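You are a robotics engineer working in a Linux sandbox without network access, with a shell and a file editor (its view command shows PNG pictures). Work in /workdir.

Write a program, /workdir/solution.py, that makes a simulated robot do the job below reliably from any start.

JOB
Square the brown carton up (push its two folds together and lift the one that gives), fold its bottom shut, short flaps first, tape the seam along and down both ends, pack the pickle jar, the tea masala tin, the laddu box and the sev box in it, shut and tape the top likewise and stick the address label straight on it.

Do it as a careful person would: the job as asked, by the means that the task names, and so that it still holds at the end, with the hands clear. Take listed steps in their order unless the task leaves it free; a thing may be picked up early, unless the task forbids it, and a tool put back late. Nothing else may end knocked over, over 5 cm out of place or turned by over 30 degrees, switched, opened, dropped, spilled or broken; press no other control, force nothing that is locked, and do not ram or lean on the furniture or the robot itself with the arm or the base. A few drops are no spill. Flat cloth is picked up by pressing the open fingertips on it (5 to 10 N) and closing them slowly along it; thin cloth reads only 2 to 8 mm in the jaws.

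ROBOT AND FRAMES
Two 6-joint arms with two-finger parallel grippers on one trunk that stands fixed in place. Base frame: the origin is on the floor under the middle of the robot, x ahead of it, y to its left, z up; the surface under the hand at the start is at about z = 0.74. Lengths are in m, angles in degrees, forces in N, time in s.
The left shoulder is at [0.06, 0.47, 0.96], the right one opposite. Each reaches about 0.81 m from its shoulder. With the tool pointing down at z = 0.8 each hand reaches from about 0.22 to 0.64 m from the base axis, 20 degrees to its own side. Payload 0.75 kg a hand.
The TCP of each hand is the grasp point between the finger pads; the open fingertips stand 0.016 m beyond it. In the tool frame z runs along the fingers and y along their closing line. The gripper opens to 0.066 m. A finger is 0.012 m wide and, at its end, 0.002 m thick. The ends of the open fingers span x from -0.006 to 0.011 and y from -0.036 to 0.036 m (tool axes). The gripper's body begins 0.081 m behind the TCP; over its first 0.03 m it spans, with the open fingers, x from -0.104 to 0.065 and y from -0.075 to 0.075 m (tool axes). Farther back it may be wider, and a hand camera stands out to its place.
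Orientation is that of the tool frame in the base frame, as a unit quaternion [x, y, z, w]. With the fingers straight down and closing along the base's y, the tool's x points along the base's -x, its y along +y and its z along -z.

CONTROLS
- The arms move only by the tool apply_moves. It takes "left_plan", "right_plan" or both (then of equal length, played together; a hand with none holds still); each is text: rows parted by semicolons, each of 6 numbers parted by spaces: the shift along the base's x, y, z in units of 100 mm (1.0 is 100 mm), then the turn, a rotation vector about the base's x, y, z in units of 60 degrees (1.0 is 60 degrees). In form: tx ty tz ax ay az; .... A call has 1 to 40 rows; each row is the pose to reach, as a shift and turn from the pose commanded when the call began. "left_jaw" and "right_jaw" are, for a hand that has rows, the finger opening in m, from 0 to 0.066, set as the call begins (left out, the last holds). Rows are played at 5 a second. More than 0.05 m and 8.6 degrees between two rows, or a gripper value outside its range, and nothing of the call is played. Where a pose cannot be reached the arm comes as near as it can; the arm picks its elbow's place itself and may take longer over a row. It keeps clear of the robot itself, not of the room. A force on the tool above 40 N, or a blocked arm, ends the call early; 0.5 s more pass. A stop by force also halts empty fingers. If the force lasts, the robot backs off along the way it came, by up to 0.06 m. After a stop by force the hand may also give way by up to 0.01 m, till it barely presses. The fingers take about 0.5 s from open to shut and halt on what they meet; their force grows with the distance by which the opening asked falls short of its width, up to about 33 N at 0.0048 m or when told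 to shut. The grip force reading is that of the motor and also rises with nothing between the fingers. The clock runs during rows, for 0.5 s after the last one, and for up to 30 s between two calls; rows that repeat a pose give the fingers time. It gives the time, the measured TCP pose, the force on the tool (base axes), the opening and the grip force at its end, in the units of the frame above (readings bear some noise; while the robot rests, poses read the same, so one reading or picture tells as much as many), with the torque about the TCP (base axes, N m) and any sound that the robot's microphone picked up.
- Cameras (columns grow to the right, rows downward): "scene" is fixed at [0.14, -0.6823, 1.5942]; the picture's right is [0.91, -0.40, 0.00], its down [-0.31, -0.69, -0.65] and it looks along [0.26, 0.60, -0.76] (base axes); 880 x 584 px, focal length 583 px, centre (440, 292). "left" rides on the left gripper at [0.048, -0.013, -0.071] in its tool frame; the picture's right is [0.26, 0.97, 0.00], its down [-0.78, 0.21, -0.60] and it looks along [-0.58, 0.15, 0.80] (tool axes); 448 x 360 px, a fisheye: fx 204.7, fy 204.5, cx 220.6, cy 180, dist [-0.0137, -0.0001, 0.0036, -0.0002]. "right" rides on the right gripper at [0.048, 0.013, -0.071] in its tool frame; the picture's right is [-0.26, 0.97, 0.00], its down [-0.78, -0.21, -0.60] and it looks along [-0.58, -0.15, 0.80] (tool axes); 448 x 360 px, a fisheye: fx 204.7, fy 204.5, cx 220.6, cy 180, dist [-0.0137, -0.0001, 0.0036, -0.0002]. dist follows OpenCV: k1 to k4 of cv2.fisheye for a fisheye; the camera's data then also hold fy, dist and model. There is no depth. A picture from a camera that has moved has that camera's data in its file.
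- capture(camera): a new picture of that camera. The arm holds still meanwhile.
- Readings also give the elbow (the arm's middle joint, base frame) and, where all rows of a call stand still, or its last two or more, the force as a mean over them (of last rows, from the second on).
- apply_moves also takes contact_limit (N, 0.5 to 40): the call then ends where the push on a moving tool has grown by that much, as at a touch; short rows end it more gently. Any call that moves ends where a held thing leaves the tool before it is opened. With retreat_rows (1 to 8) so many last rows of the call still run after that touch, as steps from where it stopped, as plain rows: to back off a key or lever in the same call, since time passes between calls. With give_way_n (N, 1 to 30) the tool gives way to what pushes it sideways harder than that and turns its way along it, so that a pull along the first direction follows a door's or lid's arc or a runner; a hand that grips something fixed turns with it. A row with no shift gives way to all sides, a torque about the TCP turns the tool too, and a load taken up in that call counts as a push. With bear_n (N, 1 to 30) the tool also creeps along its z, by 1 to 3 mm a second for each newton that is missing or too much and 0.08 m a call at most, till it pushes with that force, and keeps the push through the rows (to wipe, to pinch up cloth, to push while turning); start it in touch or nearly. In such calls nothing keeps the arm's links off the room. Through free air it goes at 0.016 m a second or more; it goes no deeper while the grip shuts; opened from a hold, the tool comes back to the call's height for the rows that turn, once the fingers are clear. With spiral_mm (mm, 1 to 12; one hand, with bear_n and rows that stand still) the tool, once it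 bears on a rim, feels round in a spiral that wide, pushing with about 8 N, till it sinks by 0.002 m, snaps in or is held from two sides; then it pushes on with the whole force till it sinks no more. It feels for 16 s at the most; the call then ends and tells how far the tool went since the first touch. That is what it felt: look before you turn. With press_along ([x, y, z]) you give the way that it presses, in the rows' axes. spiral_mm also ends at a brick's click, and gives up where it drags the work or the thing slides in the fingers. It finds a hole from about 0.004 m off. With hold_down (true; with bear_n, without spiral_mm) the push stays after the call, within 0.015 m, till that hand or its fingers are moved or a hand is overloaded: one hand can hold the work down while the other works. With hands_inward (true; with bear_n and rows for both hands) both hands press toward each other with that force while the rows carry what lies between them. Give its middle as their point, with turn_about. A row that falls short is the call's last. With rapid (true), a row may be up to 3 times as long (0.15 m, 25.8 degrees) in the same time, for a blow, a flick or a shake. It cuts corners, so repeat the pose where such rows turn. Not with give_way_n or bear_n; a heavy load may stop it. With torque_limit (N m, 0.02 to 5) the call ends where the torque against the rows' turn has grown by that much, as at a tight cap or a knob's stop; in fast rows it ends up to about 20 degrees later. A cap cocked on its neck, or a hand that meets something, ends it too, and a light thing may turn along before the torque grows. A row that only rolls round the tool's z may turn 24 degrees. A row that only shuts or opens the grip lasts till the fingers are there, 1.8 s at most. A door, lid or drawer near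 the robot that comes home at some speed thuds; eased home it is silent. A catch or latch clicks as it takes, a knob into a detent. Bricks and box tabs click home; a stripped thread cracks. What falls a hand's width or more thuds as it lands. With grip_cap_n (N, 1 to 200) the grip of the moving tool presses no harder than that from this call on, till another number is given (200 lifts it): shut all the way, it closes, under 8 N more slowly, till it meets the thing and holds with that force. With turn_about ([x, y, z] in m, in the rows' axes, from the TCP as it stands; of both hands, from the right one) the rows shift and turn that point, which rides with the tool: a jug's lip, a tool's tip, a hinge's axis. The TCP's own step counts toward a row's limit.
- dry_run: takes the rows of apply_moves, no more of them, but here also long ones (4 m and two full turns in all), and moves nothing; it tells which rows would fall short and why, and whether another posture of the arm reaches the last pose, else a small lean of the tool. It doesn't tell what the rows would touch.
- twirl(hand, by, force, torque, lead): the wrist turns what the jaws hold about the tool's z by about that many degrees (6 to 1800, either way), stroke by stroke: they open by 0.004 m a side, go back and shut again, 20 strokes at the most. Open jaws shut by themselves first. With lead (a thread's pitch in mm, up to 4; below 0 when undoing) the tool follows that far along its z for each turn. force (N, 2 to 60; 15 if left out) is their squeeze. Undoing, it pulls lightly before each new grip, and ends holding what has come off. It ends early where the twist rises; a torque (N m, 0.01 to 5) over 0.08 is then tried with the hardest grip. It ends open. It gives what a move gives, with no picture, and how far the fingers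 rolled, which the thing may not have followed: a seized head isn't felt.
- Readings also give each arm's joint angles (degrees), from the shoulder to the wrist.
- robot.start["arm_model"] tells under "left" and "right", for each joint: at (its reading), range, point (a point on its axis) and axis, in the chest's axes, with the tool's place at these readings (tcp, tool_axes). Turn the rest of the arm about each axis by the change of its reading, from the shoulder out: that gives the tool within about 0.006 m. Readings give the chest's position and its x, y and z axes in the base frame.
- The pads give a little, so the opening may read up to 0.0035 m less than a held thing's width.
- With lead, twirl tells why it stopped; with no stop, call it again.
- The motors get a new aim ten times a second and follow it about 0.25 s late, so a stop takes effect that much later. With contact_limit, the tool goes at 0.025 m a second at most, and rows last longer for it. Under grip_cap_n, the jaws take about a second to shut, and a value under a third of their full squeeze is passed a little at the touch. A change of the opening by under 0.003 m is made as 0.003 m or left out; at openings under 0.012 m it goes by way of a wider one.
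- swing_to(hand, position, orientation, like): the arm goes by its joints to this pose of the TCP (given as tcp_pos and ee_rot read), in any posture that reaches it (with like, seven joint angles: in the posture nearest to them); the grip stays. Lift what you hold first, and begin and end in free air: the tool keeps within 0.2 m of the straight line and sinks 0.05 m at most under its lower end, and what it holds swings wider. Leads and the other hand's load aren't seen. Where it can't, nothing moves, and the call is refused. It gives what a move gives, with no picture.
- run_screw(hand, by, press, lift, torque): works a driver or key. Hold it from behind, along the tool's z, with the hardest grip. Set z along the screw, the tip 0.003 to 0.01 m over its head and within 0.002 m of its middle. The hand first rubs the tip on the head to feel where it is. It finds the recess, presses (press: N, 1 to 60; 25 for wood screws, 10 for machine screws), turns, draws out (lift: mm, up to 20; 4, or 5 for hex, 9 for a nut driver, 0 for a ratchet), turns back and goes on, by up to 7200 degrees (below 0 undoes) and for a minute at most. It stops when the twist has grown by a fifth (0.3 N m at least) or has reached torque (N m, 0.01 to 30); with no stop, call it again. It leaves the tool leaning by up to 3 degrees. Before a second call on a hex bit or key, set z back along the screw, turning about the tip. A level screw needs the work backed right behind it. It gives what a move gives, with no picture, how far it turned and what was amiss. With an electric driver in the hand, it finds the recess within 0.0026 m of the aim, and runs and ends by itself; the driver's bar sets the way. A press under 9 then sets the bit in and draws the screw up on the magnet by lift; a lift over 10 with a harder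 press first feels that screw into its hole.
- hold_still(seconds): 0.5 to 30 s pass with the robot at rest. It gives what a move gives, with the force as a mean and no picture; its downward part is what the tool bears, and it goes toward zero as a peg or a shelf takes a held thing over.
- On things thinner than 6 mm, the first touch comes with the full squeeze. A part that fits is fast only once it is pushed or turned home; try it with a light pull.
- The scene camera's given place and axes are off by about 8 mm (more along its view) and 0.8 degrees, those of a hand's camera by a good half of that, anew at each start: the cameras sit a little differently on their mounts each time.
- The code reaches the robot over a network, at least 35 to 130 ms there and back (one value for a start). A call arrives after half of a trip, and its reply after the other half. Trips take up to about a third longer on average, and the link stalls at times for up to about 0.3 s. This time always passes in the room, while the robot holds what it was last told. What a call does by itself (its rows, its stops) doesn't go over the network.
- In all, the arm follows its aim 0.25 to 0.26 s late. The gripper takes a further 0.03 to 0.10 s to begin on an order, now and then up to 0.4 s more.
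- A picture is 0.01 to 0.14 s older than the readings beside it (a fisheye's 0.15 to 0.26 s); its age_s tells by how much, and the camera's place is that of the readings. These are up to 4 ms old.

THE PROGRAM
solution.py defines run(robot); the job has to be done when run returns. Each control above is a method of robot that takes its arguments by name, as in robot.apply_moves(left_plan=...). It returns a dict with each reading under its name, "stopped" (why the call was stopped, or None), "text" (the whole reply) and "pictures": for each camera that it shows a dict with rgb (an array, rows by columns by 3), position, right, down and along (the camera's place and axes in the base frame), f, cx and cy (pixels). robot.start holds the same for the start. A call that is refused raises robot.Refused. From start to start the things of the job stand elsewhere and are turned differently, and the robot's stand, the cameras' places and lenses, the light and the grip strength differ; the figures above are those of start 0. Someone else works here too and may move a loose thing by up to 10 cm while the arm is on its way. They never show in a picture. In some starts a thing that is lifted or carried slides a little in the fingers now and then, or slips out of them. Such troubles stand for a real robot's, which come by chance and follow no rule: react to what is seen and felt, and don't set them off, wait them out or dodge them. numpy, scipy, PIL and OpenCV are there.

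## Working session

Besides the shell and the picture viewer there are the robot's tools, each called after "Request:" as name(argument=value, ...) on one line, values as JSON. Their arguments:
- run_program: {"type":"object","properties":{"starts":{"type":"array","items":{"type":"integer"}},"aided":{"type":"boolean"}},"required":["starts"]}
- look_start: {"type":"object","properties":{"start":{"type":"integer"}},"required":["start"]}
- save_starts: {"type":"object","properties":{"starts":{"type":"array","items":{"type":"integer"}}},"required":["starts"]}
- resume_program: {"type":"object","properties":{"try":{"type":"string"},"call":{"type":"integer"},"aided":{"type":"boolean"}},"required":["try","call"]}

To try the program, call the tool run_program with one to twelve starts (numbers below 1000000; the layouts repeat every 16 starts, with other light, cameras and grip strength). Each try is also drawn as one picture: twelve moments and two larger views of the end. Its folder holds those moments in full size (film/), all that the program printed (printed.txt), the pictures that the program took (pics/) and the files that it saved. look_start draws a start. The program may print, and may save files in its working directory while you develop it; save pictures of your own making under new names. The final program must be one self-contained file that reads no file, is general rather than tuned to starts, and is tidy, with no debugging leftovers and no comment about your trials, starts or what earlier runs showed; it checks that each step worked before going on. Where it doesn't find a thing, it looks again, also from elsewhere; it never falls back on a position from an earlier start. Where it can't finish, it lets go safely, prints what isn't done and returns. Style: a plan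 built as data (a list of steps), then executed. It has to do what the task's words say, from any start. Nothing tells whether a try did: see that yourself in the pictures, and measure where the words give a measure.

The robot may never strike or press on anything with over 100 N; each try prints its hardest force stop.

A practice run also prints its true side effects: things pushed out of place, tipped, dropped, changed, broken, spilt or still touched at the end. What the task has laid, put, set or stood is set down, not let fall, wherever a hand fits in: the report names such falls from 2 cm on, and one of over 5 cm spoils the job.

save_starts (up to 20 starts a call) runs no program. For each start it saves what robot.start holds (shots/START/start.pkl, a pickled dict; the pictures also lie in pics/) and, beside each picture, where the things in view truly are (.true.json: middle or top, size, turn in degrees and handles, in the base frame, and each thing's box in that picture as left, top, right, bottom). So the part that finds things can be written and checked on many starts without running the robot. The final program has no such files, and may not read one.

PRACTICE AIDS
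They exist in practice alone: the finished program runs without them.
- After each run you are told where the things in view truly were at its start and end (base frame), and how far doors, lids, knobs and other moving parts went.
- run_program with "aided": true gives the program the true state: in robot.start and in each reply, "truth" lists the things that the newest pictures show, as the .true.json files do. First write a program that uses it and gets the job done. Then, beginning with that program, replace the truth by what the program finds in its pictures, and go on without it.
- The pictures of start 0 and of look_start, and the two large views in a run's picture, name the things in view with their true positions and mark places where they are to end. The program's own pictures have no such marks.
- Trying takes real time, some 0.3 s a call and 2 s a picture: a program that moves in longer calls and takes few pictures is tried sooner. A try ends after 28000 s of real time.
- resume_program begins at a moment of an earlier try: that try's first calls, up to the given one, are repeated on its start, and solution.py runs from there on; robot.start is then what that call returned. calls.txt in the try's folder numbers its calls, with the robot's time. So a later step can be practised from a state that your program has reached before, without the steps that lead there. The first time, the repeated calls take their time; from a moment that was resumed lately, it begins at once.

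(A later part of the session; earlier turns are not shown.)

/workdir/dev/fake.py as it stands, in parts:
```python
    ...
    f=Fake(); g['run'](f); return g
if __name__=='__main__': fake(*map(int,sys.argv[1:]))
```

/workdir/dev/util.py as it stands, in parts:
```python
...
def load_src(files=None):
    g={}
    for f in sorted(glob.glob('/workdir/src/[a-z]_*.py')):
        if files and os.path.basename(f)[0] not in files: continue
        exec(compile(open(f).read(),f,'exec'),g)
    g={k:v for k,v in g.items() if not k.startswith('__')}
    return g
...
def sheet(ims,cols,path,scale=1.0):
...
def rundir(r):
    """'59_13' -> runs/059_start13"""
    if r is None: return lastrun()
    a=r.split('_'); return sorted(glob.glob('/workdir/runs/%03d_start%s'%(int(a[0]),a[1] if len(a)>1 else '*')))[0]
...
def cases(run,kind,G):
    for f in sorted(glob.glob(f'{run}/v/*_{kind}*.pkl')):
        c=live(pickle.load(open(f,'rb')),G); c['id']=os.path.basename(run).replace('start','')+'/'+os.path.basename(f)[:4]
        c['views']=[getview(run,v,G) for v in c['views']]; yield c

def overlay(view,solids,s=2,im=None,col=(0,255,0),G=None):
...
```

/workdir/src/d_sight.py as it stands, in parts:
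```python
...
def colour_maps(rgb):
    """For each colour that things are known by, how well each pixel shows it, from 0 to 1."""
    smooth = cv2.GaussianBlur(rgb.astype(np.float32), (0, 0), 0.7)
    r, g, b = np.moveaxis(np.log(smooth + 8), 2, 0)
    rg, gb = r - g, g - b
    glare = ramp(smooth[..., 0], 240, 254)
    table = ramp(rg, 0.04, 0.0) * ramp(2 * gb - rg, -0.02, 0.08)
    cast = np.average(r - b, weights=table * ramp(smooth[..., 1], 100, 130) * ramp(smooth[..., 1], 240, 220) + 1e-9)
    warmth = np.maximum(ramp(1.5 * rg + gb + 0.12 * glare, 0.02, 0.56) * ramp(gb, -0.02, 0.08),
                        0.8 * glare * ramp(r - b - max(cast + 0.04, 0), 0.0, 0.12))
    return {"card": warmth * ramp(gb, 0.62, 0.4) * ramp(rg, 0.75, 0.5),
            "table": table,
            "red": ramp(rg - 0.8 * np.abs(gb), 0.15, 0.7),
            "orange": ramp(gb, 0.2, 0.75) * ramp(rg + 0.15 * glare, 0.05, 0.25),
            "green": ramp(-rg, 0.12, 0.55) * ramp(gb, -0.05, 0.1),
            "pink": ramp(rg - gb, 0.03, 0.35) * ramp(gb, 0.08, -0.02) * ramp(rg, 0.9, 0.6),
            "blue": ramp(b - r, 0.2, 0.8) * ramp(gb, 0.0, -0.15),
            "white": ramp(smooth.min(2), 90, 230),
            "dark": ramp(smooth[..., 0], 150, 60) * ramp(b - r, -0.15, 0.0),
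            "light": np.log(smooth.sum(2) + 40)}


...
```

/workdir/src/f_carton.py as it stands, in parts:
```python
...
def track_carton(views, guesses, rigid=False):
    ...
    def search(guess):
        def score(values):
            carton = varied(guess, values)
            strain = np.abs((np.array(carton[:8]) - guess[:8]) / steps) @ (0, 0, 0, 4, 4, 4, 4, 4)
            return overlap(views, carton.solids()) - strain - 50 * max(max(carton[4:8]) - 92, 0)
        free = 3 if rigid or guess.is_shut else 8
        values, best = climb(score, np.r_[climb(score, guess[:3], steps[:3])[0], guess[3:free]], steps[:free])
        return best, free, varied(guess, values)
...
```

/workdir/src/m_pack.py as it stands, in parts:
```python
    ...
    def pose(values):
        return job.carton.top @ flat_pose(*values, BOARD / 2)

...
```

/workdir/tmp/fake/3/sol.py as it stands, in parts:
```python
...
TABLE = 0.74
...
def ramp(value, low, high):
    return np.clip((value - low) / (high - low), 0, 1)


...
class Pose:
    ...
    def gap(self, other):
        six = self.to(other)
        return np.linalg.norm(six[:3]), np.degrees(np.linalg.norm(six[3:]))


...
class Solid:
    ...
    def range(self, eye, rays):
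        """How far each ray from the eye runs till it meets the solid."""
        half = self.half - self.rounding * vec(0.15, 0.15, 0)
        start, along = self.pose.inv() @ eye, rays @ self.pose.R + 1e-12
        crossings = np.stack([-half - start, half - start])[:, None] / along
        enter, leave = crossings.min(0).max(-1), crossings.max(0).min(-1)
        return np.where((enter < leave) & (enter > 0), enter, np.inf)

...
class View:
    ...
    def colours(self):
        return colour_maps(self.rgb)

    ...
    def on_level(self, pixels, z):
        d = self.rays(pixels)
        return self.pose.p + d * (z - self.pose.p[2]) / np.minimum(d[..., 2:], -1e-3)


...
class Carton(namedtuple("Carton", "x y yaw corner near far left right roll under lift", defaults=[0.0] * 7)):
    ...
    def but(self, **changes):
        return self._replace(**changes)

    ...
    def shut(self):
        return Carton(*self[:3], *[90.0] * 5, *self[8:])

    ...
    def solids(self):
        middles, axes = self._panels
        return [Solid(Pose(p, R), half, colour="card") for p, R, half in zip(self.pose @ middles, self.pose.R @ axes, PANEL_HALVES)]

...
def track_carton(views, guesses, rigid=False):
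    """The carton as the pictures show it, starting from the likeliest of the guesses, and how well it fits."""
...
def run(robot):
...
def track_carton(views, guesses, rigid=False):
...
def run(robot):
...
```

```bash
cd /workdir/dev; cat util.py; cat > t_track.py <<'EOF'
# t_track.py run[/call,call] ... : re-run the tracker on kept cases, sheet of the last ones
from util import *
import time
G=load_src(); G['LOG']=print; globals().update(G)
def fmt(c): return '(%4.0f %4.0f %6.1f th%5.1f n%3.0f f%3.0f l%3.0f r%3.0f R%.0f)' % (c.x * 1000, c.y * 1000, *c[2:9]) if c else ''
ims=[]
for a in sys.argv[1:]:
    r,_,n=a.partition('/')
    for c in cases(rundir(r),'track',G):
        if n and int(c['id'][-4:]) not in map(int,n.split(',')): continue
        gs=list(c['guesses'])
        t0=time.time(); K,q=track_carton(c['views'],gs,c.get('rigid',False))
        print(c['id'],fmt(K),'q%.2f'%q,'%.1fs'%(time.time()-t0),'true',fmt(c['truth']))
        for v in c['views'][-2:]:
            ims.append(overlay(v,K.solids(),1.5,G=G))
            if n: ims.append(cv2.resize((np.dstack([v.colours['card']]*3)*255).astype(np.uint8),None,fx=1.5,fy=1.5))
sheet(ims[-12:],4,'/workdir/tmp/a.png',0.7)
EOF
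V=mv W=200 ./lg 76 4 | sed -n '/== 3/,$p' | head -20; python3 t_track.py 76_4/144 76_13/189 76_14/160
```

```text
import sys,json,pickle,glob,os
sys.path.insert(0,'/workdir/src')
import numpy as np, cv2
from PIL import Image
np.set_printoptions(precision=4,suppress=True,linewidth=200)
def load_src(files=None):
    g={}
    for f in sorted(glob.glob('/workdir/src/[a-z]_*.py')):
        if files and os.path.basename(f)[0] not in files: continue
        exec(compile(open(f).read(),f,'exec'),g)
    g={k:v for k,v in g.items() if not k.startswith('__')}
    return g
def loadpic(path):
    d=json.load(open(path[:-4]+'.json')); d['rgb']=np.array(Image.open(path).convert('RGB')); return d
def truth(start):
    T={}
    for c in ['scene','left','right']:
        for t in json.load(open(f'/workdir/shots/{start}/pics/000_{c}.true.json'))['things']: T[t['name']]=t
    return T
def sheet(ims,cols,path,scale=1.0):
    ims=[np.array(Image.open(i).convert('RGB')) if isinstance(i,str) else i for i in ims]
    ims=[cv2.resize(i,None,fx=scale,fy=scale,interpolation=cv2.INTER_CUBIC if scale>1 else cv2.INTER_AREA) if scale!=1 else i for i in ims]
    h=max(i.shape[0] for i in ims); w=max(i.shape[1] for i in ims)
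    rows=(len(ims)+cols-1)//cols
    W=np.zeros((rows*h,cols*w,3),np.uint8)
    for k,i in enumerate(ims):
        if i.ndim==2: i=np.dstack([i]*3)
        W[k//cols*h:k//cols*h+i.shape[0],k%cols*w:k%cols*w+i.shape[1]]=i
    Image.fromarray(W).save(path)
def draw(view,segs,s=2,col=(0,255,0),im=None,pose=None):
    if im is None: im=cv2.resize(view.rgb,None,fx=s,fy=s,interpolation=cv2.INTER_CUBIC)
    for a,b in segs:
        P=np.linspace(a,b,12); q=(view.project(P,pose)+0.5)*s-0.5
        cv2.polylines(im,[np.round(np.clip(q,-1e4,1e4)*16).astype(np.int32)],False,col,1,cv2.LINE_AA,4)
    return im
def lastrun(k=1): return sorted(glob.glob('/workdir/runs/*'),key=lambda p:(int(os.path.basename(p).split('_')[0]),os.path.getmtime(p)))[-k]
def live(o,G):
    if isinstance(o,dict):
        if '__carton__' in o: return G['Carton'](*o['__carton__'])
        d={k:live(v,G) for k,v in o.items() if k!='__cls__'}
        if '__cls__' in o:
            if 'cylinder' in d: d['rounding'] = d['half'][0] if d.pop('cylinder') else 0.0
            obj=object.__new__(G[o['__cls__']]); obj.__dict__.update(d); return obj
        return d
    if isinstance(o,(list,tuple)): return type(o)(live(v,G) for v in o)
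    return o
def views(run,G):
    return {os.path.basename(f)[:-4]:live(pickle.load(open(f,'rb')),G) for f in sorted(glob.glob(run+'/v/*.pkl')) if f[:-4].split('_')[-1] in ('left','right','scene')}
def rundir(r):
    """'59_13' -> runs/059_start13"""
    if r is None: return lastrun()
    a=r.split('_'); return sorted(glob.glob('/workdir/runs/%03d_start%s'%(int(a[0]),a[1] if len(a)>1 else '*')))[0]
def getview(run,name,G): return live(pickle.load(open(f'{run}/v/{name}.pkl','rb')),G)
def cases(run,kind,G):
    for f in sorted(glob.glob(f'{run}/v/*_{kind}*.pkl')):
        c=live(pickle.load(open(f,'rb')),G); c['id']=os.path.basename(run).replace('start','')+'/'+os.path.basename(f)[:4]
        c['views']=[getview(run,v,G) for v in c['views']]; yield c

def overlay(view,solids,s=2,im=None,col=(0,255,0),G=None):
    if im is None:
        im=view.rgb.copy(); h=view.hidden>0; im[h]=(im[h]*0.6+np.array([60,0,60])).astype(np.uint8)
        im=cv2.resize(im,None,fx=s,fy=s,interpolation=cv2.INTER_CUBIC)
    for i,marks,found,normal,w in G['edge_finds'](view,solids,2.5):
        q=(view.project(solids[i].pose@marks)+0.5)*s-0.5
        for a,ww in zip(q,w):
            if np.isfinite(ww): cv2.circle(im,tuple(np.round(a*16).astype(int)),16,col if ww>0.6 else (0,255,255) if ww>0.2 else (255,0,255),-1,cv2.LINE_AA,4)
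    return im
def start_view(s,c,G):
    v=G['View'](loadpic(f'/workdir/shots/{s}/pics/000_{c}.png')); st=pickle.load(open(f'/workdir/shots/{s}/start.pkl','rb'))
    for h in ('left','right'):
        q=np.delete(np.array(st[h+'_joint angles']),2); b=G['arm_balls'](h,q,G['hand_balls'](h,st[h+'_width'])); v.hide(b+[0,0,0,0.003])
    return v
== 3 stand it bottom up [99] sim 169 real 280
  choose carrying -0.011 [((-0.011), (40, 1, 0.015), '<-7 L1@1 ball36 trunk>'), ((-0.0075), (-30, -1, -0.015), '<-3 L0@0 ball36 trunk>')]
  choose carrying -0.0064 [((-0.0064), (50, 1, 0), '<-4 L1@1 ball36 trunk>'), ((0.0046), (-50, -1, 0.015), '')]
!! [102] attempt 0 Failure('a move was out of reach') [('stand_up', 1494), ('carry', 1474), ('_spied', 2347), ('move', 427), ('_play', 623)]
  (again)
  choose vantage left 0.0197 (0, 0, 150, 0) 
  choose vantage right 0.0197 (0, 0, -150, 0) 
  track [110] (388 -2 -78.6 th92.0 n-1 f4 l1 r3 R90) q0.59 0.2s true (394 -5 -78.2 th91.3 n0 f0 l0 r0 R90)
  choose carrying -0.0106 [((-0.0106), (40, 1, 0.015), '<-6 L1@1 ball36 trunk>'), ((-0.0072), (-30, -1, -0.015), '<-2 L0@0 ball36 trunk>')]
  choose carrying -0.0058 [((-0.0058), (50, 1, 0), '<-3 L1@1 ball36 trunk>'), ((0.0054), (-50, -1, 0.015), '')]
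  choose vantage left 0.0197 (0, 0, 150, 0) 
  choose vantage right 0.0197 (0, 0, -150, 0) 
  track [120] (429 3 -90.0 th92.5 n-2 f11 l2 r-1 R90) q0.51 0.4s true (438 -1 -89.8 th91.4 n0 f0 l-1 r-0 R90)
  choose carrying 0.0017 [((0.0043), (40, 1, -0.015), ''), ((0.0017), (-40, -1, 0.015), '')]
  choose vantage left 0.0197 (0, 0, 150, 0) 
  choose vantage right 0.0198 (0, 0, -150, 0) 
  track [130] (382 13 -89.4 th89.8 n-1 f0 l2 r-2 R0) q0.30 0.5s true (388 9 -89.2 th90.9 n0 f0 l1 r-1 R0)
  track [130] (382 13 -89.4 th89.8 n-1 f0 l2 r-2 R0) q0.30 0.5s true (388 9 -89.2 th90.9 n0 f0 l1 r-1 R0)
  choose vantage left 0.0197 (0, 0, 150, 0) 
  choose vantage right 0.0196 (0, 0, -120, 0) 
076_4/0144 ( 388   12  -88.8 th 93.8 n-13 f  4 l -0 r  3 R0) q0.26 0.4s true ( 388    9  -89.2 th 90.9 n  0 f  0 l  1 r -1 R0)
076_13/0189 ( 734 -139 -100.8 th156.7 n 43 f 20 l  0 r -8 R90) q0.17 0.5s true ( 381   12  -88.9 th 86.2 n  1 f  1 l  1 r  0 R0)
076_14/0160 ( 391   14  -90.0 th 89.7 n -2 f  4 l  4 r -0 R0) q0.32 0.4s true ( 387    9  -90.0 th 89.6 n  0 f  0 l  1 r -1 R0)
```

View /workdir/tmp/a.png

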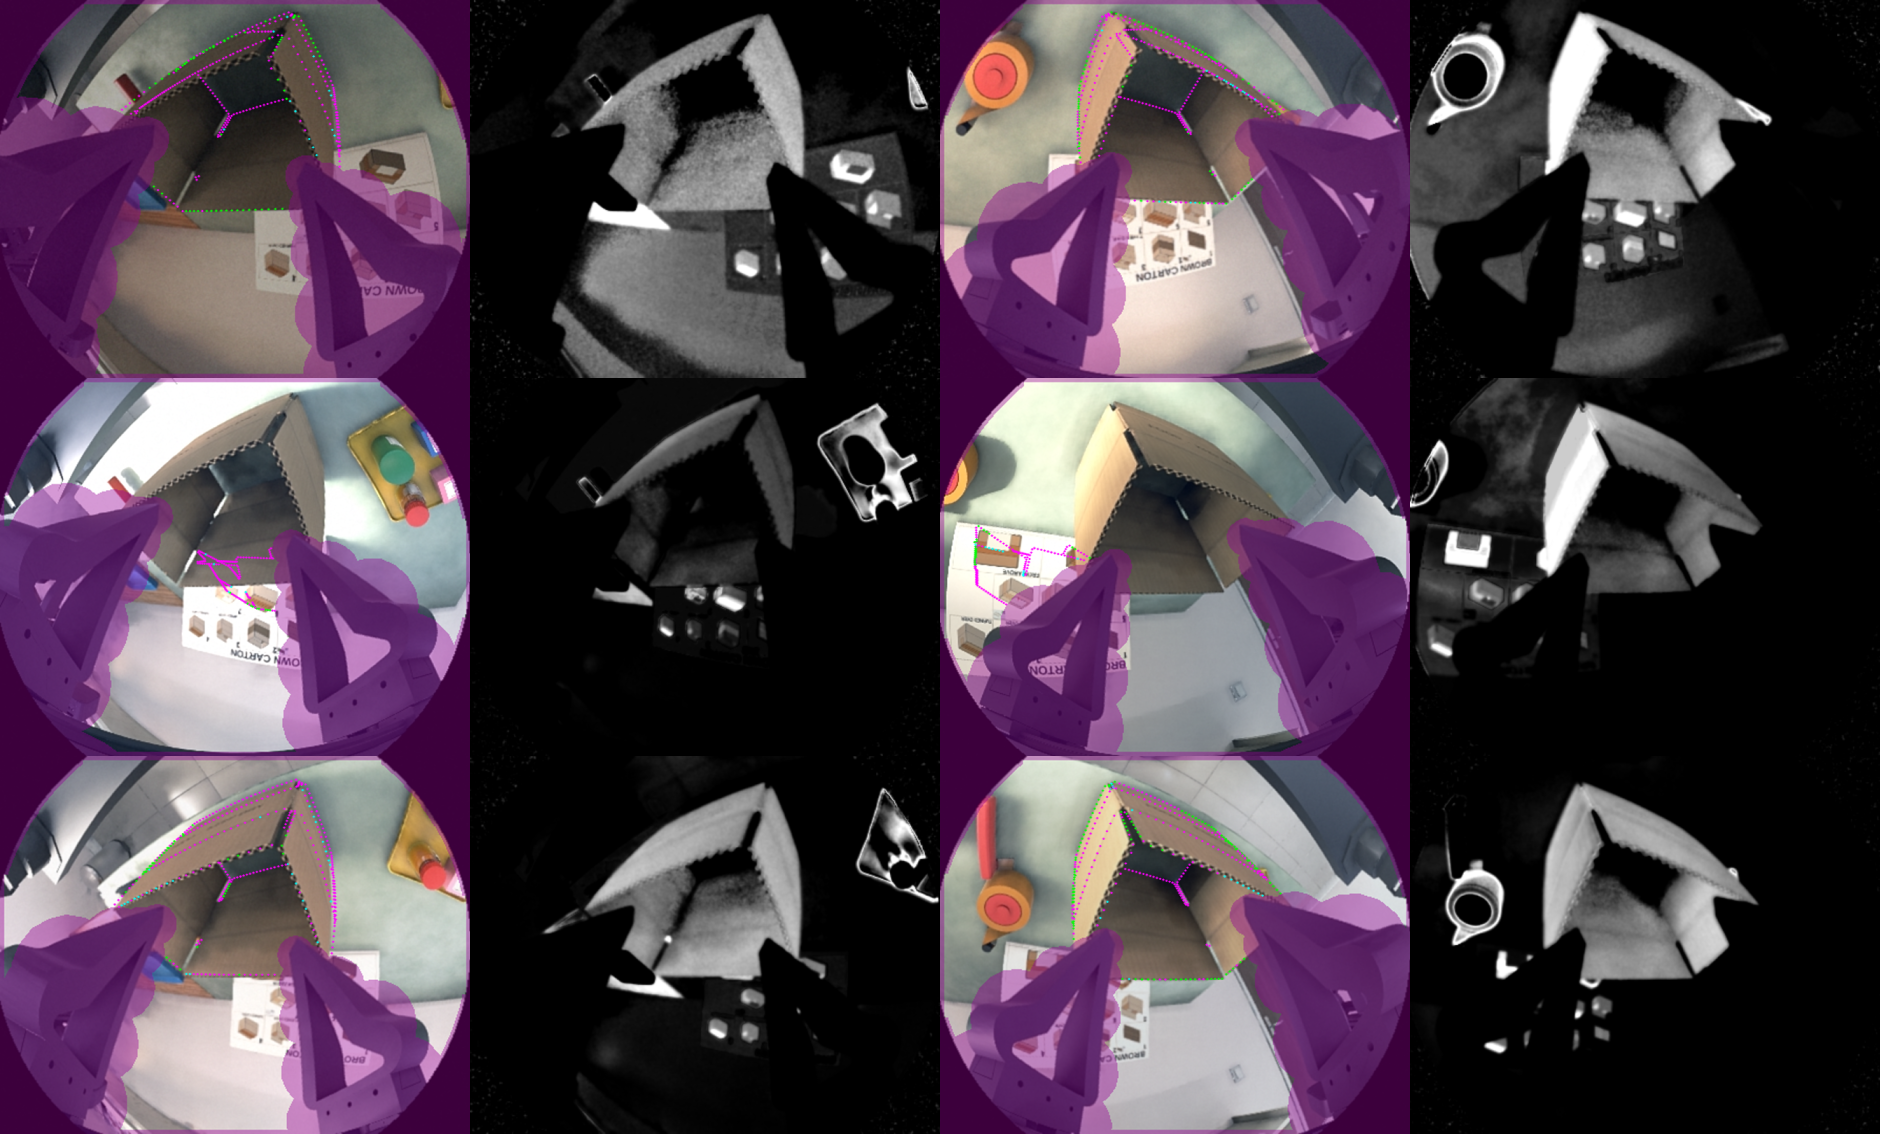

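```bash
cd /workdir/dev; cat > t_col.py <<'EOF'
from util import *
G=load_src(); G['LOG']=print; globals().update(G)
import matplotlib; matplotlib.use('Agg'); import matplotlib.pyplot as plt
EOF
python3 t_col.py; python3 -c "import sklearn" ; python3 -c "import torch"; nproc; free -g; for s in 0 2 3 4 5 9 13 14; do ls ../runs/076_start$s/v/*track* | wc -l; done; grep -h "track" ../runs/076_start*/log.txt | awk '{for(i=1;i<=NF;i++) if($i ~ /^q0/) print substr($i,2,3)}' | sort | uniq -c
```

```text
2
               total        used        free      shared  buff/cache   available
Mem:               3           0           2           0           0           3
Swap:              0           0           0
14
9
10
19
38
20
18
23
      7 0.1
     16 0.2
     55 0.3
     32 0.4
     48 0.5
     22 0.6
     10 0.7Traceback (most recent call last):
  File "/workdir/dev/t_col.py", line 3, in <module>
    import matplotlib; matplotlib.use('Agg'); import matplotlib.pyplot as plt
    ^^^^^^^^^^^^^^^^^
ModuleNotFoundError: No module named 'matplotlib'
Traceback (most recent call last):
  File "<string>", line 1, in <module>
    import sklearn
ModuleNotFoundError: No module named 'sklearn'
Traceback (most recent call last):
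  File "<string>", line 1, in <module>
    import torch
ModuleNotFoundError: No module named 'torch'
```

```bash
cd /workdir/dev; cat > t_col.py <<'EOF'
from util import *
G=load_src(); G['LOG']=print; globals().update(G)
def classes(v,K):
    h,w=v.rgb.shape[:2]; px=np.stack(np.meshgrid(np.arange(0,w,3),np.arange(0,h,3)),-1).reshape(-1,2).astype(float)
    rays=v.rays(px); S=K.solids(); R=np.array([s.range(v.pose.p,rays) for s in S]); card=np.isfinite(R.min(0))
    i=R.argmin(0); outer=np.array([(v.pose.p-s.pose.p)@s.pose.R[:,1]>0 for s in S])[i]
    P=v.on_level(px,TABLE); table=(rays[:,2]<-0.1)&(P[:,0]>0.28)&(P[:,0]<0.6)&(np.abs(P[:,1])<0.6)&~card
    L=np.where(card,np.where(outer,1,2),np.where(table,3,4)).reshape(len(range(0,h,3)),-1).astype(np.uint8)
    ok=(cv2.erode(L,np.ones((5,5)))==cv2.dilate(L,np.ones((5,5))))&(v.hidden[::3,::3]==0)
    return np.where(ok,L,0)
if __name__=='__main__':
  ims=[]
  for s in (0,2,3,4,5,9,13,14):
    for cam in ('left','right'):
        im=np.zeros((300,300,3),np.uint8); cv2.line(im,(100,0),(100,300),(80,80,80)); cv2.line(im,(0,200),(300,200),(80,80,80))
        pts=[]
        for c in list(cases(rundir(f'76_{s}'),'track',G))[:14]:
            if c['truth'] is None: continue
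            for v in c['views']:
                if v.camera!=cam: continue
                L=classes(v,c['truth']); sm=cv2.GaussianBlur(v.rgb.astype(np.float32),(0,0),0.7)[::3,::3]; lg=np.log(sm+8)
                k=(L>0)&(sm.max(2)<245)
                pts.append(np.c_[(lg[...,0]-lg[...,1])[k],(lg[...,1]-lg[...,2])[k],L[k]])
        pts=np.concatenate(pts); np.random.shuffle(pts)
        for rg,gb,l in pts[:9000]:
            cv2.circle(im,(int(100+rg*300),int(200-gb*300)),0,[(0,0,0),(255,160,0),(255,0,0),(0,255,0),(90,90,255)][int(l)],-1)
        cv2.putText(im,f'{s} {cam}',(5,15),0,0.5,(255,255,255)); ims.append(im)
  sheet(ims,6,'/workdir/tmp/a.png')
EOF
python3 t_col.py
```

```text
(no output)
```

View /workdir/tmp/a.png

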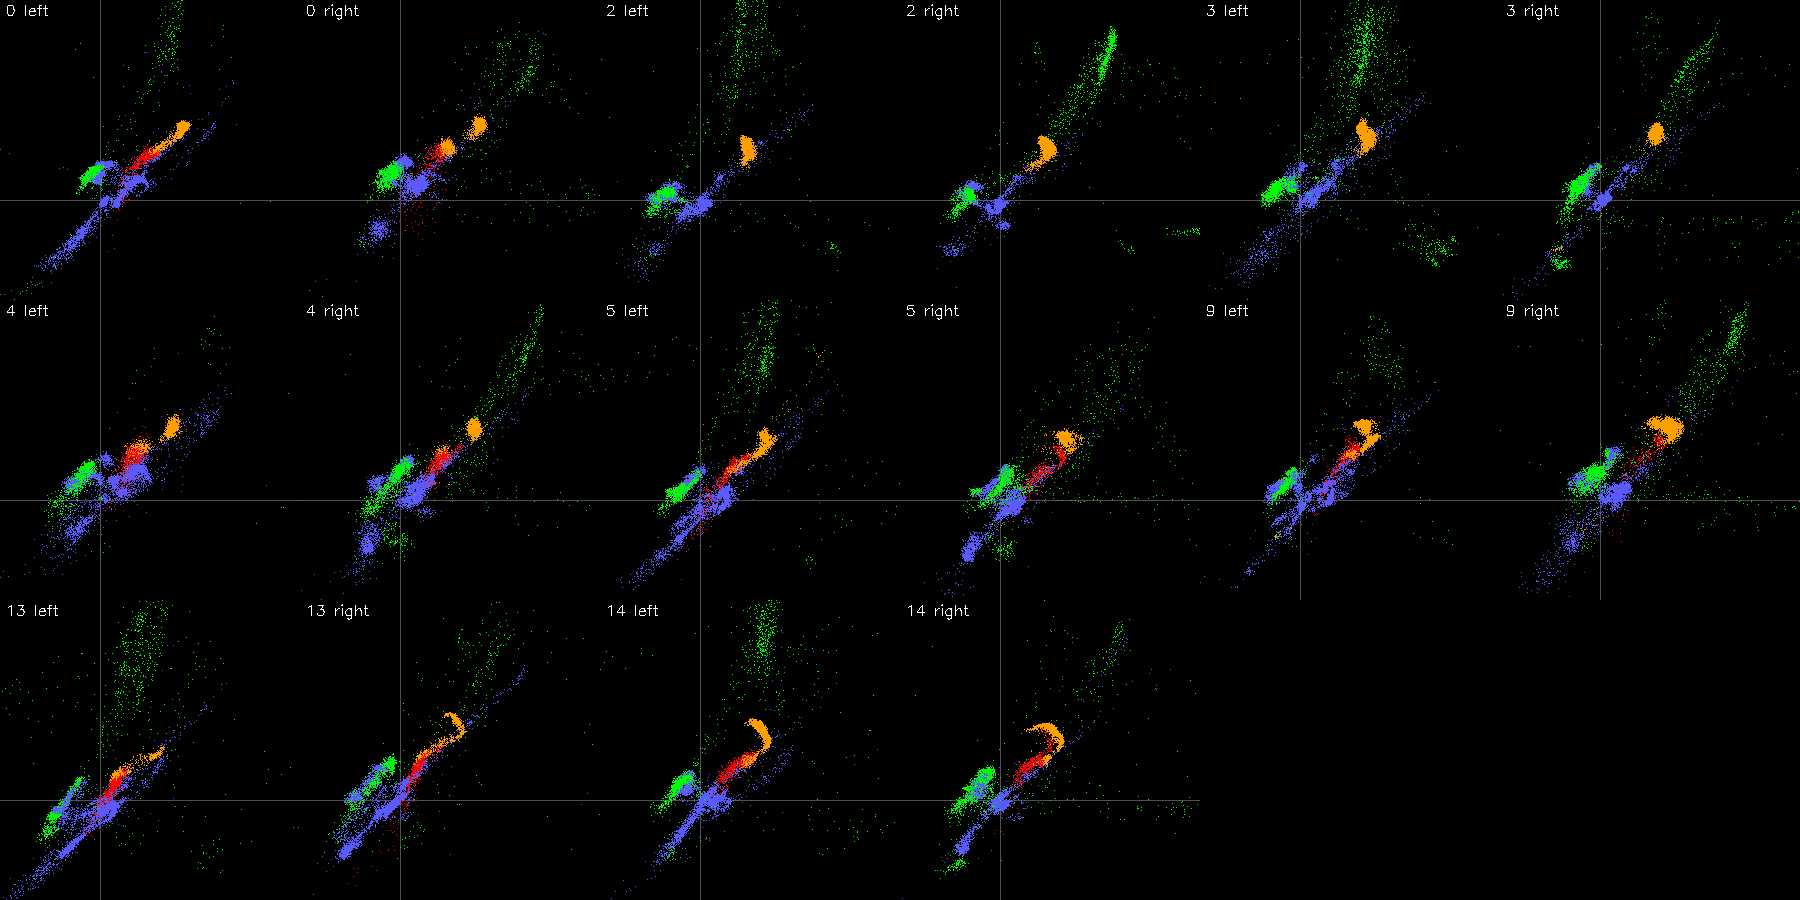

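```bash
cd /workdir/dev; cat > t_ev.py <<'EOF'
# t_ev.py [p] runs... : tracker on kept cases (p: also from displaced guesses); summary of quality for right and wrong fits
from util import *
import time, multiprocessing as mp
cv2.setNumThreads(1)
G=load_src(); G['LOG']=print; globals().update(G)
def fmt(c): return '(%4.0f %4.0f %6.1f th%5.1f n%3.0f f%3.0f l%3.0f r%3.0f R%.0f)' % (c.x * 1000, c.y * 1000, *c[2:9]) if c else ''
P='p' in sys.argv
def work(run):
    out=[]; seen=set(); rng=np.random.default_rng(1)
    for c in cases(run,'track',G):
        t=c['truth']
        if t is None or len(c['views'])>2: continue
        key=tuple(np.round(np.array(t[:9])/(0.004,0.004,2,3,6,6,6,6,1)))+(c.get('rigid'),)
        if key in seen: continue
        seen.add(key); rigid=c.get('rigid',False)
        guess=t if c['guesses'][0].pose.gap(t.pose)[0]>0.03 else c['guesses'][0]
        if guess is t and min(t[4:8])>85: guess=t.shut()
        if P:
            a=rng.uniform(0,6.3); guess=guess.but(x=guess.x+0.09*np.cos(a),y=guess.y+0.09*np.sin(a),yaw=guess.yaw+rng.uniform(-30,30))
        K,q=track_carton(c['views'],[guess],rigid)
        e=np.abs(np.array(K[:8])-t[:8])/(0.016,0.016,3,5,15,15,15,15)
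        if t.roll: e[4:]*=0.5
        out.append((c['id'],q,e.max(),fmt(K),fmt(t),rigid))
    return out
if __name__=='__main__':
    runs=[r for a in sys.argv[1:] if a!='p' for r in sorted(glob.glob('/workdir/runs/%03d_start*'%int(a)))]
    res=sum(mp.Pool(2).map(work,runs,1),[])
    good=np.array([r[1] for r in res if r[2]<1]); bad=np.array([r[1] for r in res if r[2]>=1])
    print(len(good),'right: q',np.percentile(good,[0,5,25,50,75]).round(2),len(bad),'wrong: q',np.sort(bad).round(2)[::-1][:25])
    for r in sorted(res,key=lambda r:r[1])[:0 if P else 6]+sorted([r for r in res if r[2]>=1],key=lambda r:-r[1])[:10]: print(r[0],'q%.2f e%.1f'%r[1:3],*r[3:])
EOF
time python3 t_ev.py 76 73 75 68 69 70
```

```text
95 right: q [0.3  0.43 0.5  0.56 0.61] 9 wrong: q [0.58 0.57 0.55 0.53 0.53 0.46 0.45 0.42 0.3 ]
076_4/0130 q0.30 e0.3 ( 382   13  -89.4 th 89.8 n -1 f  0 l  2 r -2 R0) ( 388    9  -89.2 th 90.9 n  0 f  0 l  1 r -1 R0) False
076_13/0175 q0.30 e2.8 ( 386   10  -88.5 th 83.9 n -3 f 43 l  1 r -1 R0) ( 381   12  -88.9 th 86.2 n  1 f  1 l  1 r  0 R0) False
076_14/0146 q0.32 e0.4 ( 392   14  -89.5 th 90.1 n -3 f  6 l  2 r -0 R0) ( 387    9  -90.0 th 89.6 n  0 f  0 l  1 r -1 R0) False
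076_5/0097 q0.40 e0.3 ( 380   -6  -90.4 th 89.4 n -2 f  3 l -2 r  2 R0) ( 379   -1  -90.2 th 88.1 n  0 f  0 l  1 r  1 R0) False
076_2/0056 q0.42 e0.6 ( 419   89  -63.7 th  2.0 n  0 f  0 l  0 r  0 R90) ( 426   91  -62.0 th  2.0 n  0 f  0 l  0 r -0 R90) True
076_0/0086 q0.42 e0.3 ( 383    6  -89.6 th 91.2 n -2 f  0 l -2 r  0 R0) ( 385   11  -89.5 th 90.4 n  0 f  0 l  1 r  1 R0) False
076_2/0149 q0.58 e1.0 ( 443   54  -64.9 th  1.0 n  4 f-31 l  1 r -0 R90) ( 448   55  -64.2 th  2.0 n  0 f  0 l  0 r  0 R90) False
076_2/0127 q0.57 e1.1 ( 437   61  -63.3 th  0.8 n  9 f-32 l -0 r -0 R90) ( 442   62  -63.1 th  2.0 n  0 f  0 l  0 r -0 R90) False
073_1/0354 q0.55 e1.1 ( 391  -66  -31.4 th 90.2 n 49 f 50 l 79 r 71 R0) ( 389  -71  -31.8 th 90.0 n 51 f 48 l 87 r 87 R0) False
076_2/0152 q0.53 e1.0 ( 444   53  -65.1 th  1.0 n  4 f-31 l  1 r -0 R90) ( 448   55  -64.1 th  2.0 n  4 f  0 l  0 r  0 R90) True
076_9/0080 q0.53 e1.1 ( 425  -47  -63.4 th  1.2 n  2 f-32 l -3 r -1 R90) ( 423  -46  -63.3 th  2.0 n  0 f  0 l  0 r  0 R90) False
076_2/0130 q0.46 e1.1 ( 438   62  -63.5 th  0.8 n  9 f-32 l -0 r -0 R90) ( 442   62  -63.0 th  2.0 n  9 f  0 l  0 r -0 R90) True
076_5/0365 q0.45 e2.1 ( 376  -16  -88.2 th 90.3 n 21 f  0 l -3 r -4 R0) ( 376  -13  -88.4 th 90.4 n-10 f -3 l -4 r -2 R0) False
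076_5/0161 q0.42 e1.1 ( 379  -75  -33.3 th 90.3 n 50 f 52 l 79 r 71 R0) ( 379  -70  -32.7 th 89.6 n 53 f 52 l 87 r 87 R0) False
076_13/0175 q0.30 e2.8 ( 386   10  -88.5 th 83.9 n -3 f 43 l  1 r -1 R0) ( 381   12  -88.9 th 86.2 n  1 f  1 l  1 r  0 R0) False
real	0m12.852s
user	0m24.311s
sys	0m0.414s
```

```bash
cd /workdir/dev; cat > /tmp/e.py <<'EOF'
import sys; sys.path.insert(0,'/workdir/dev'); from ed import sub
sub('d_sight.py','''    rg, gb = r - g, g - b
    glare = ramp(smooth[..., 0], 240, 254)
    table = ramp(rg, 0.04, 0.0) * ramp(2 * gb - rg, -0.02, 0.08)
    cast = np.average(r - b, weights=table * ramp(smooth[..., 1], 100, 130) * ramp(smooth[..., 1], 240, 220) + 1e-9)
    warmth = np.maximum(ramp(1.5 * rg + gb + 0.12 * glare, 0.02, 0.56) * ramp(gb, -0.02, 0.08),
                        0.8 * glare * ramp(r - b - max(cast + 0.04, 0), 0.0, 0.12))
    return {"card": warmth * ramp(gb, 0.62, 0.4) * ramp(rg, 0.75, 0.5),
            "table": table,
''','''    glare = ramp(smooth[..., 0], 240, 254)
    table = ramp(2 * g - r - b, 0.03, 0.07) * ramp(2 * g - r - b, 0.3, 0.22) * ramp(r - b, 0.25, 0.18)
    plain = table * ramp(smooth[..., 1], 70, 130) * ramp(smooth[..., 1], 240, 220)
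    cast = ((r - b) * plain).sum() / (plain.sum() + 500)
    r, b = r - cast / 2, b + cast / 2
    rg, gb = r - g, g - b
    warmth = np.maximum(ramp(1.5 * rg + gb + 0.12 * glare, 0.02, 0.56) * ramp(gb, -0.02, 0.08), 0.8 * glare * ramp(r - b, 0.04, 0.16))
    return {"card": warmth * ramp(gb, 0.62, 0.4) * ramp(rg, 0.75, 0.5),
            "table": ramp(rg, 0.04, 0.0) * ramp(2 * gb - rg, -0.02, 0.08),
''')
sub('f_carton.py','free = 3 if rigid or guess.is_shut else 8','free = 3 if rigid or guess.is_shut else 4 if guess.roll else 8')
EOF
python3 /tmp/e.py; python3 t_ev.py 76 73 75 68 69 70;  python3 t_track.py 76_4/130 76_13/175 76_5/365
```

```text
96 right: q [0.31 0.4  0.49 0.54 0.61] 8 wrong: q [0.54 0.53 0.49 0.49 0.48 0.41 0.39 0.3 ]
076_4/0130 q0.30 e1.1 ( 390   10  -89.7 th 90.8 n-15 f  7 l -1 r  1 R0) ( 388    9  -89.2 th 90.9 n  0 f  0 l  1 r -1 R0) False
076_14/0146 q0.31 e0.4 ( 392   14  -89.5 th 90.2 n -4 f  6 l  2 r  0 R0) ( 387    9  -90.0 th 89.6 n  0 f  0 l  1 r -1 R0) False
076_13/0165 q0.37 e0.3 ( 438   -4  -91.9 th 85.4 n 10 f  2 l  0 r  0 R90) ( 436   -2  -92.6 th 85.3 n  1 f  1 l  1 r -2 R90) False
076_0/0086 q0.38 e0.4 ( 384    6  -89.7 th 92.3 n -3 f  2 l -2 r  1 R0) ( 385   11  -89.5 th 90.4 n  0 f  0 l  1 r  1 R0) False
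076_5/0161 q0.39 e1.3 ( 379  -75  -33.2 th 90.3 n 50 f 52 l 68 r 80 R0) ( 379  -70  -32.7 th 89.6 n 53 f 52 l 87 r 87 R0) False
076_2/0056 q0.39 e0.4 ( 420   90  -63.3 th  2.0 n  0 f  0 l  0 r  0 R90) ( 426   91  -62.0 th  2.0 n  0 f  0 l  0 r -0 R90) True
076_2/0152 q0.54 e1.0 ( 445   55  -65.1 th  1.0 n  4 f-31 l  1 r -0 R90) ( 448   55  -64.1 th  2.0 n  4 f  0 l  0 r  0 R90) True
076_2/0130 q0.53 e1.1 ( 439   63  -63.7 th  0.8 n  9 f-32 l -0 r -0 R90) ( 442   62  -63.0 th  2.0 n  9 f  0 l  0 r -0 R90) True
076_5/0144 q0.49 e2.0 ( 375  -73  -34.0 th 88.3 n -2 f -2 l 80 r112 R0) ( 374  -68  -33.7 th 87.4 n -1 f -1 l 79 r 82 R0) False
076_2/0149 q0.49 e1.1 ( 443   54  -64.6 th  1.4 n  9 f-32 l -0 r -0 R90) ( 448   55  -64.2 th  2.0 n  0 f  0 l  0 r  0 R90) False
076_5/0365 q0.48 e2.0 ( 377  -16  -88.3 th 90.5 n 21 f  1 l -3 r -2 R0) ( 376  -13  -88.4 th 90.4 n-10 f -3 l -4 r -2 R0) False
073_1/0313 q0.41 e1.9 ( 379    6  -89.1 th 89.9 n 16 f  4 l-42 r-46 R0) ( 378    1  -89.8 th 90.0 n-12 f  2 l-44 r-47 R0) False
076_5/0161 q0.39 e1.3 ( 379  -75  -33.2 th 90.3 n 50 f 52 l 68 r 80 R0) ( 379  -70  -32.7 th 89.6 n 53 f 52 l 87 r 87 R0) False
076_4/0130 q0.30 e1.1 ( 390   10  -89.7 th 90.8 n-15 f  7 l -1 r  1 R0) ( 388    9  -89.2 th 90.9 n  0 f  0 l  1 r -1 R0) False
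076_4/0130 ( 390   10  -89.7 th 90.8 n-15 f  7 l -1 r  1 R0) q0.30 0.4s true ( 388    9  -89.2 th 90.9 n  0 f  0 l  1 r -1 R0)
076_13/0175 ( 386   11  -88.3 th 83.5 n -2 f  5 l  2 r -0 R0) q0.41 0.4s true ( 381   12  -88.9 th 86.2 n  1 f  1 l  1 r  0 R0)
076_5/0365 ( 377  -16  -88.3 th 90.5 n 21 f  1 l -3 r -2 R0) q0.48 0.4s true ( 376  -13  -88.4 th 90.4 n-10 f -3 l -4 r -2 R0)
```

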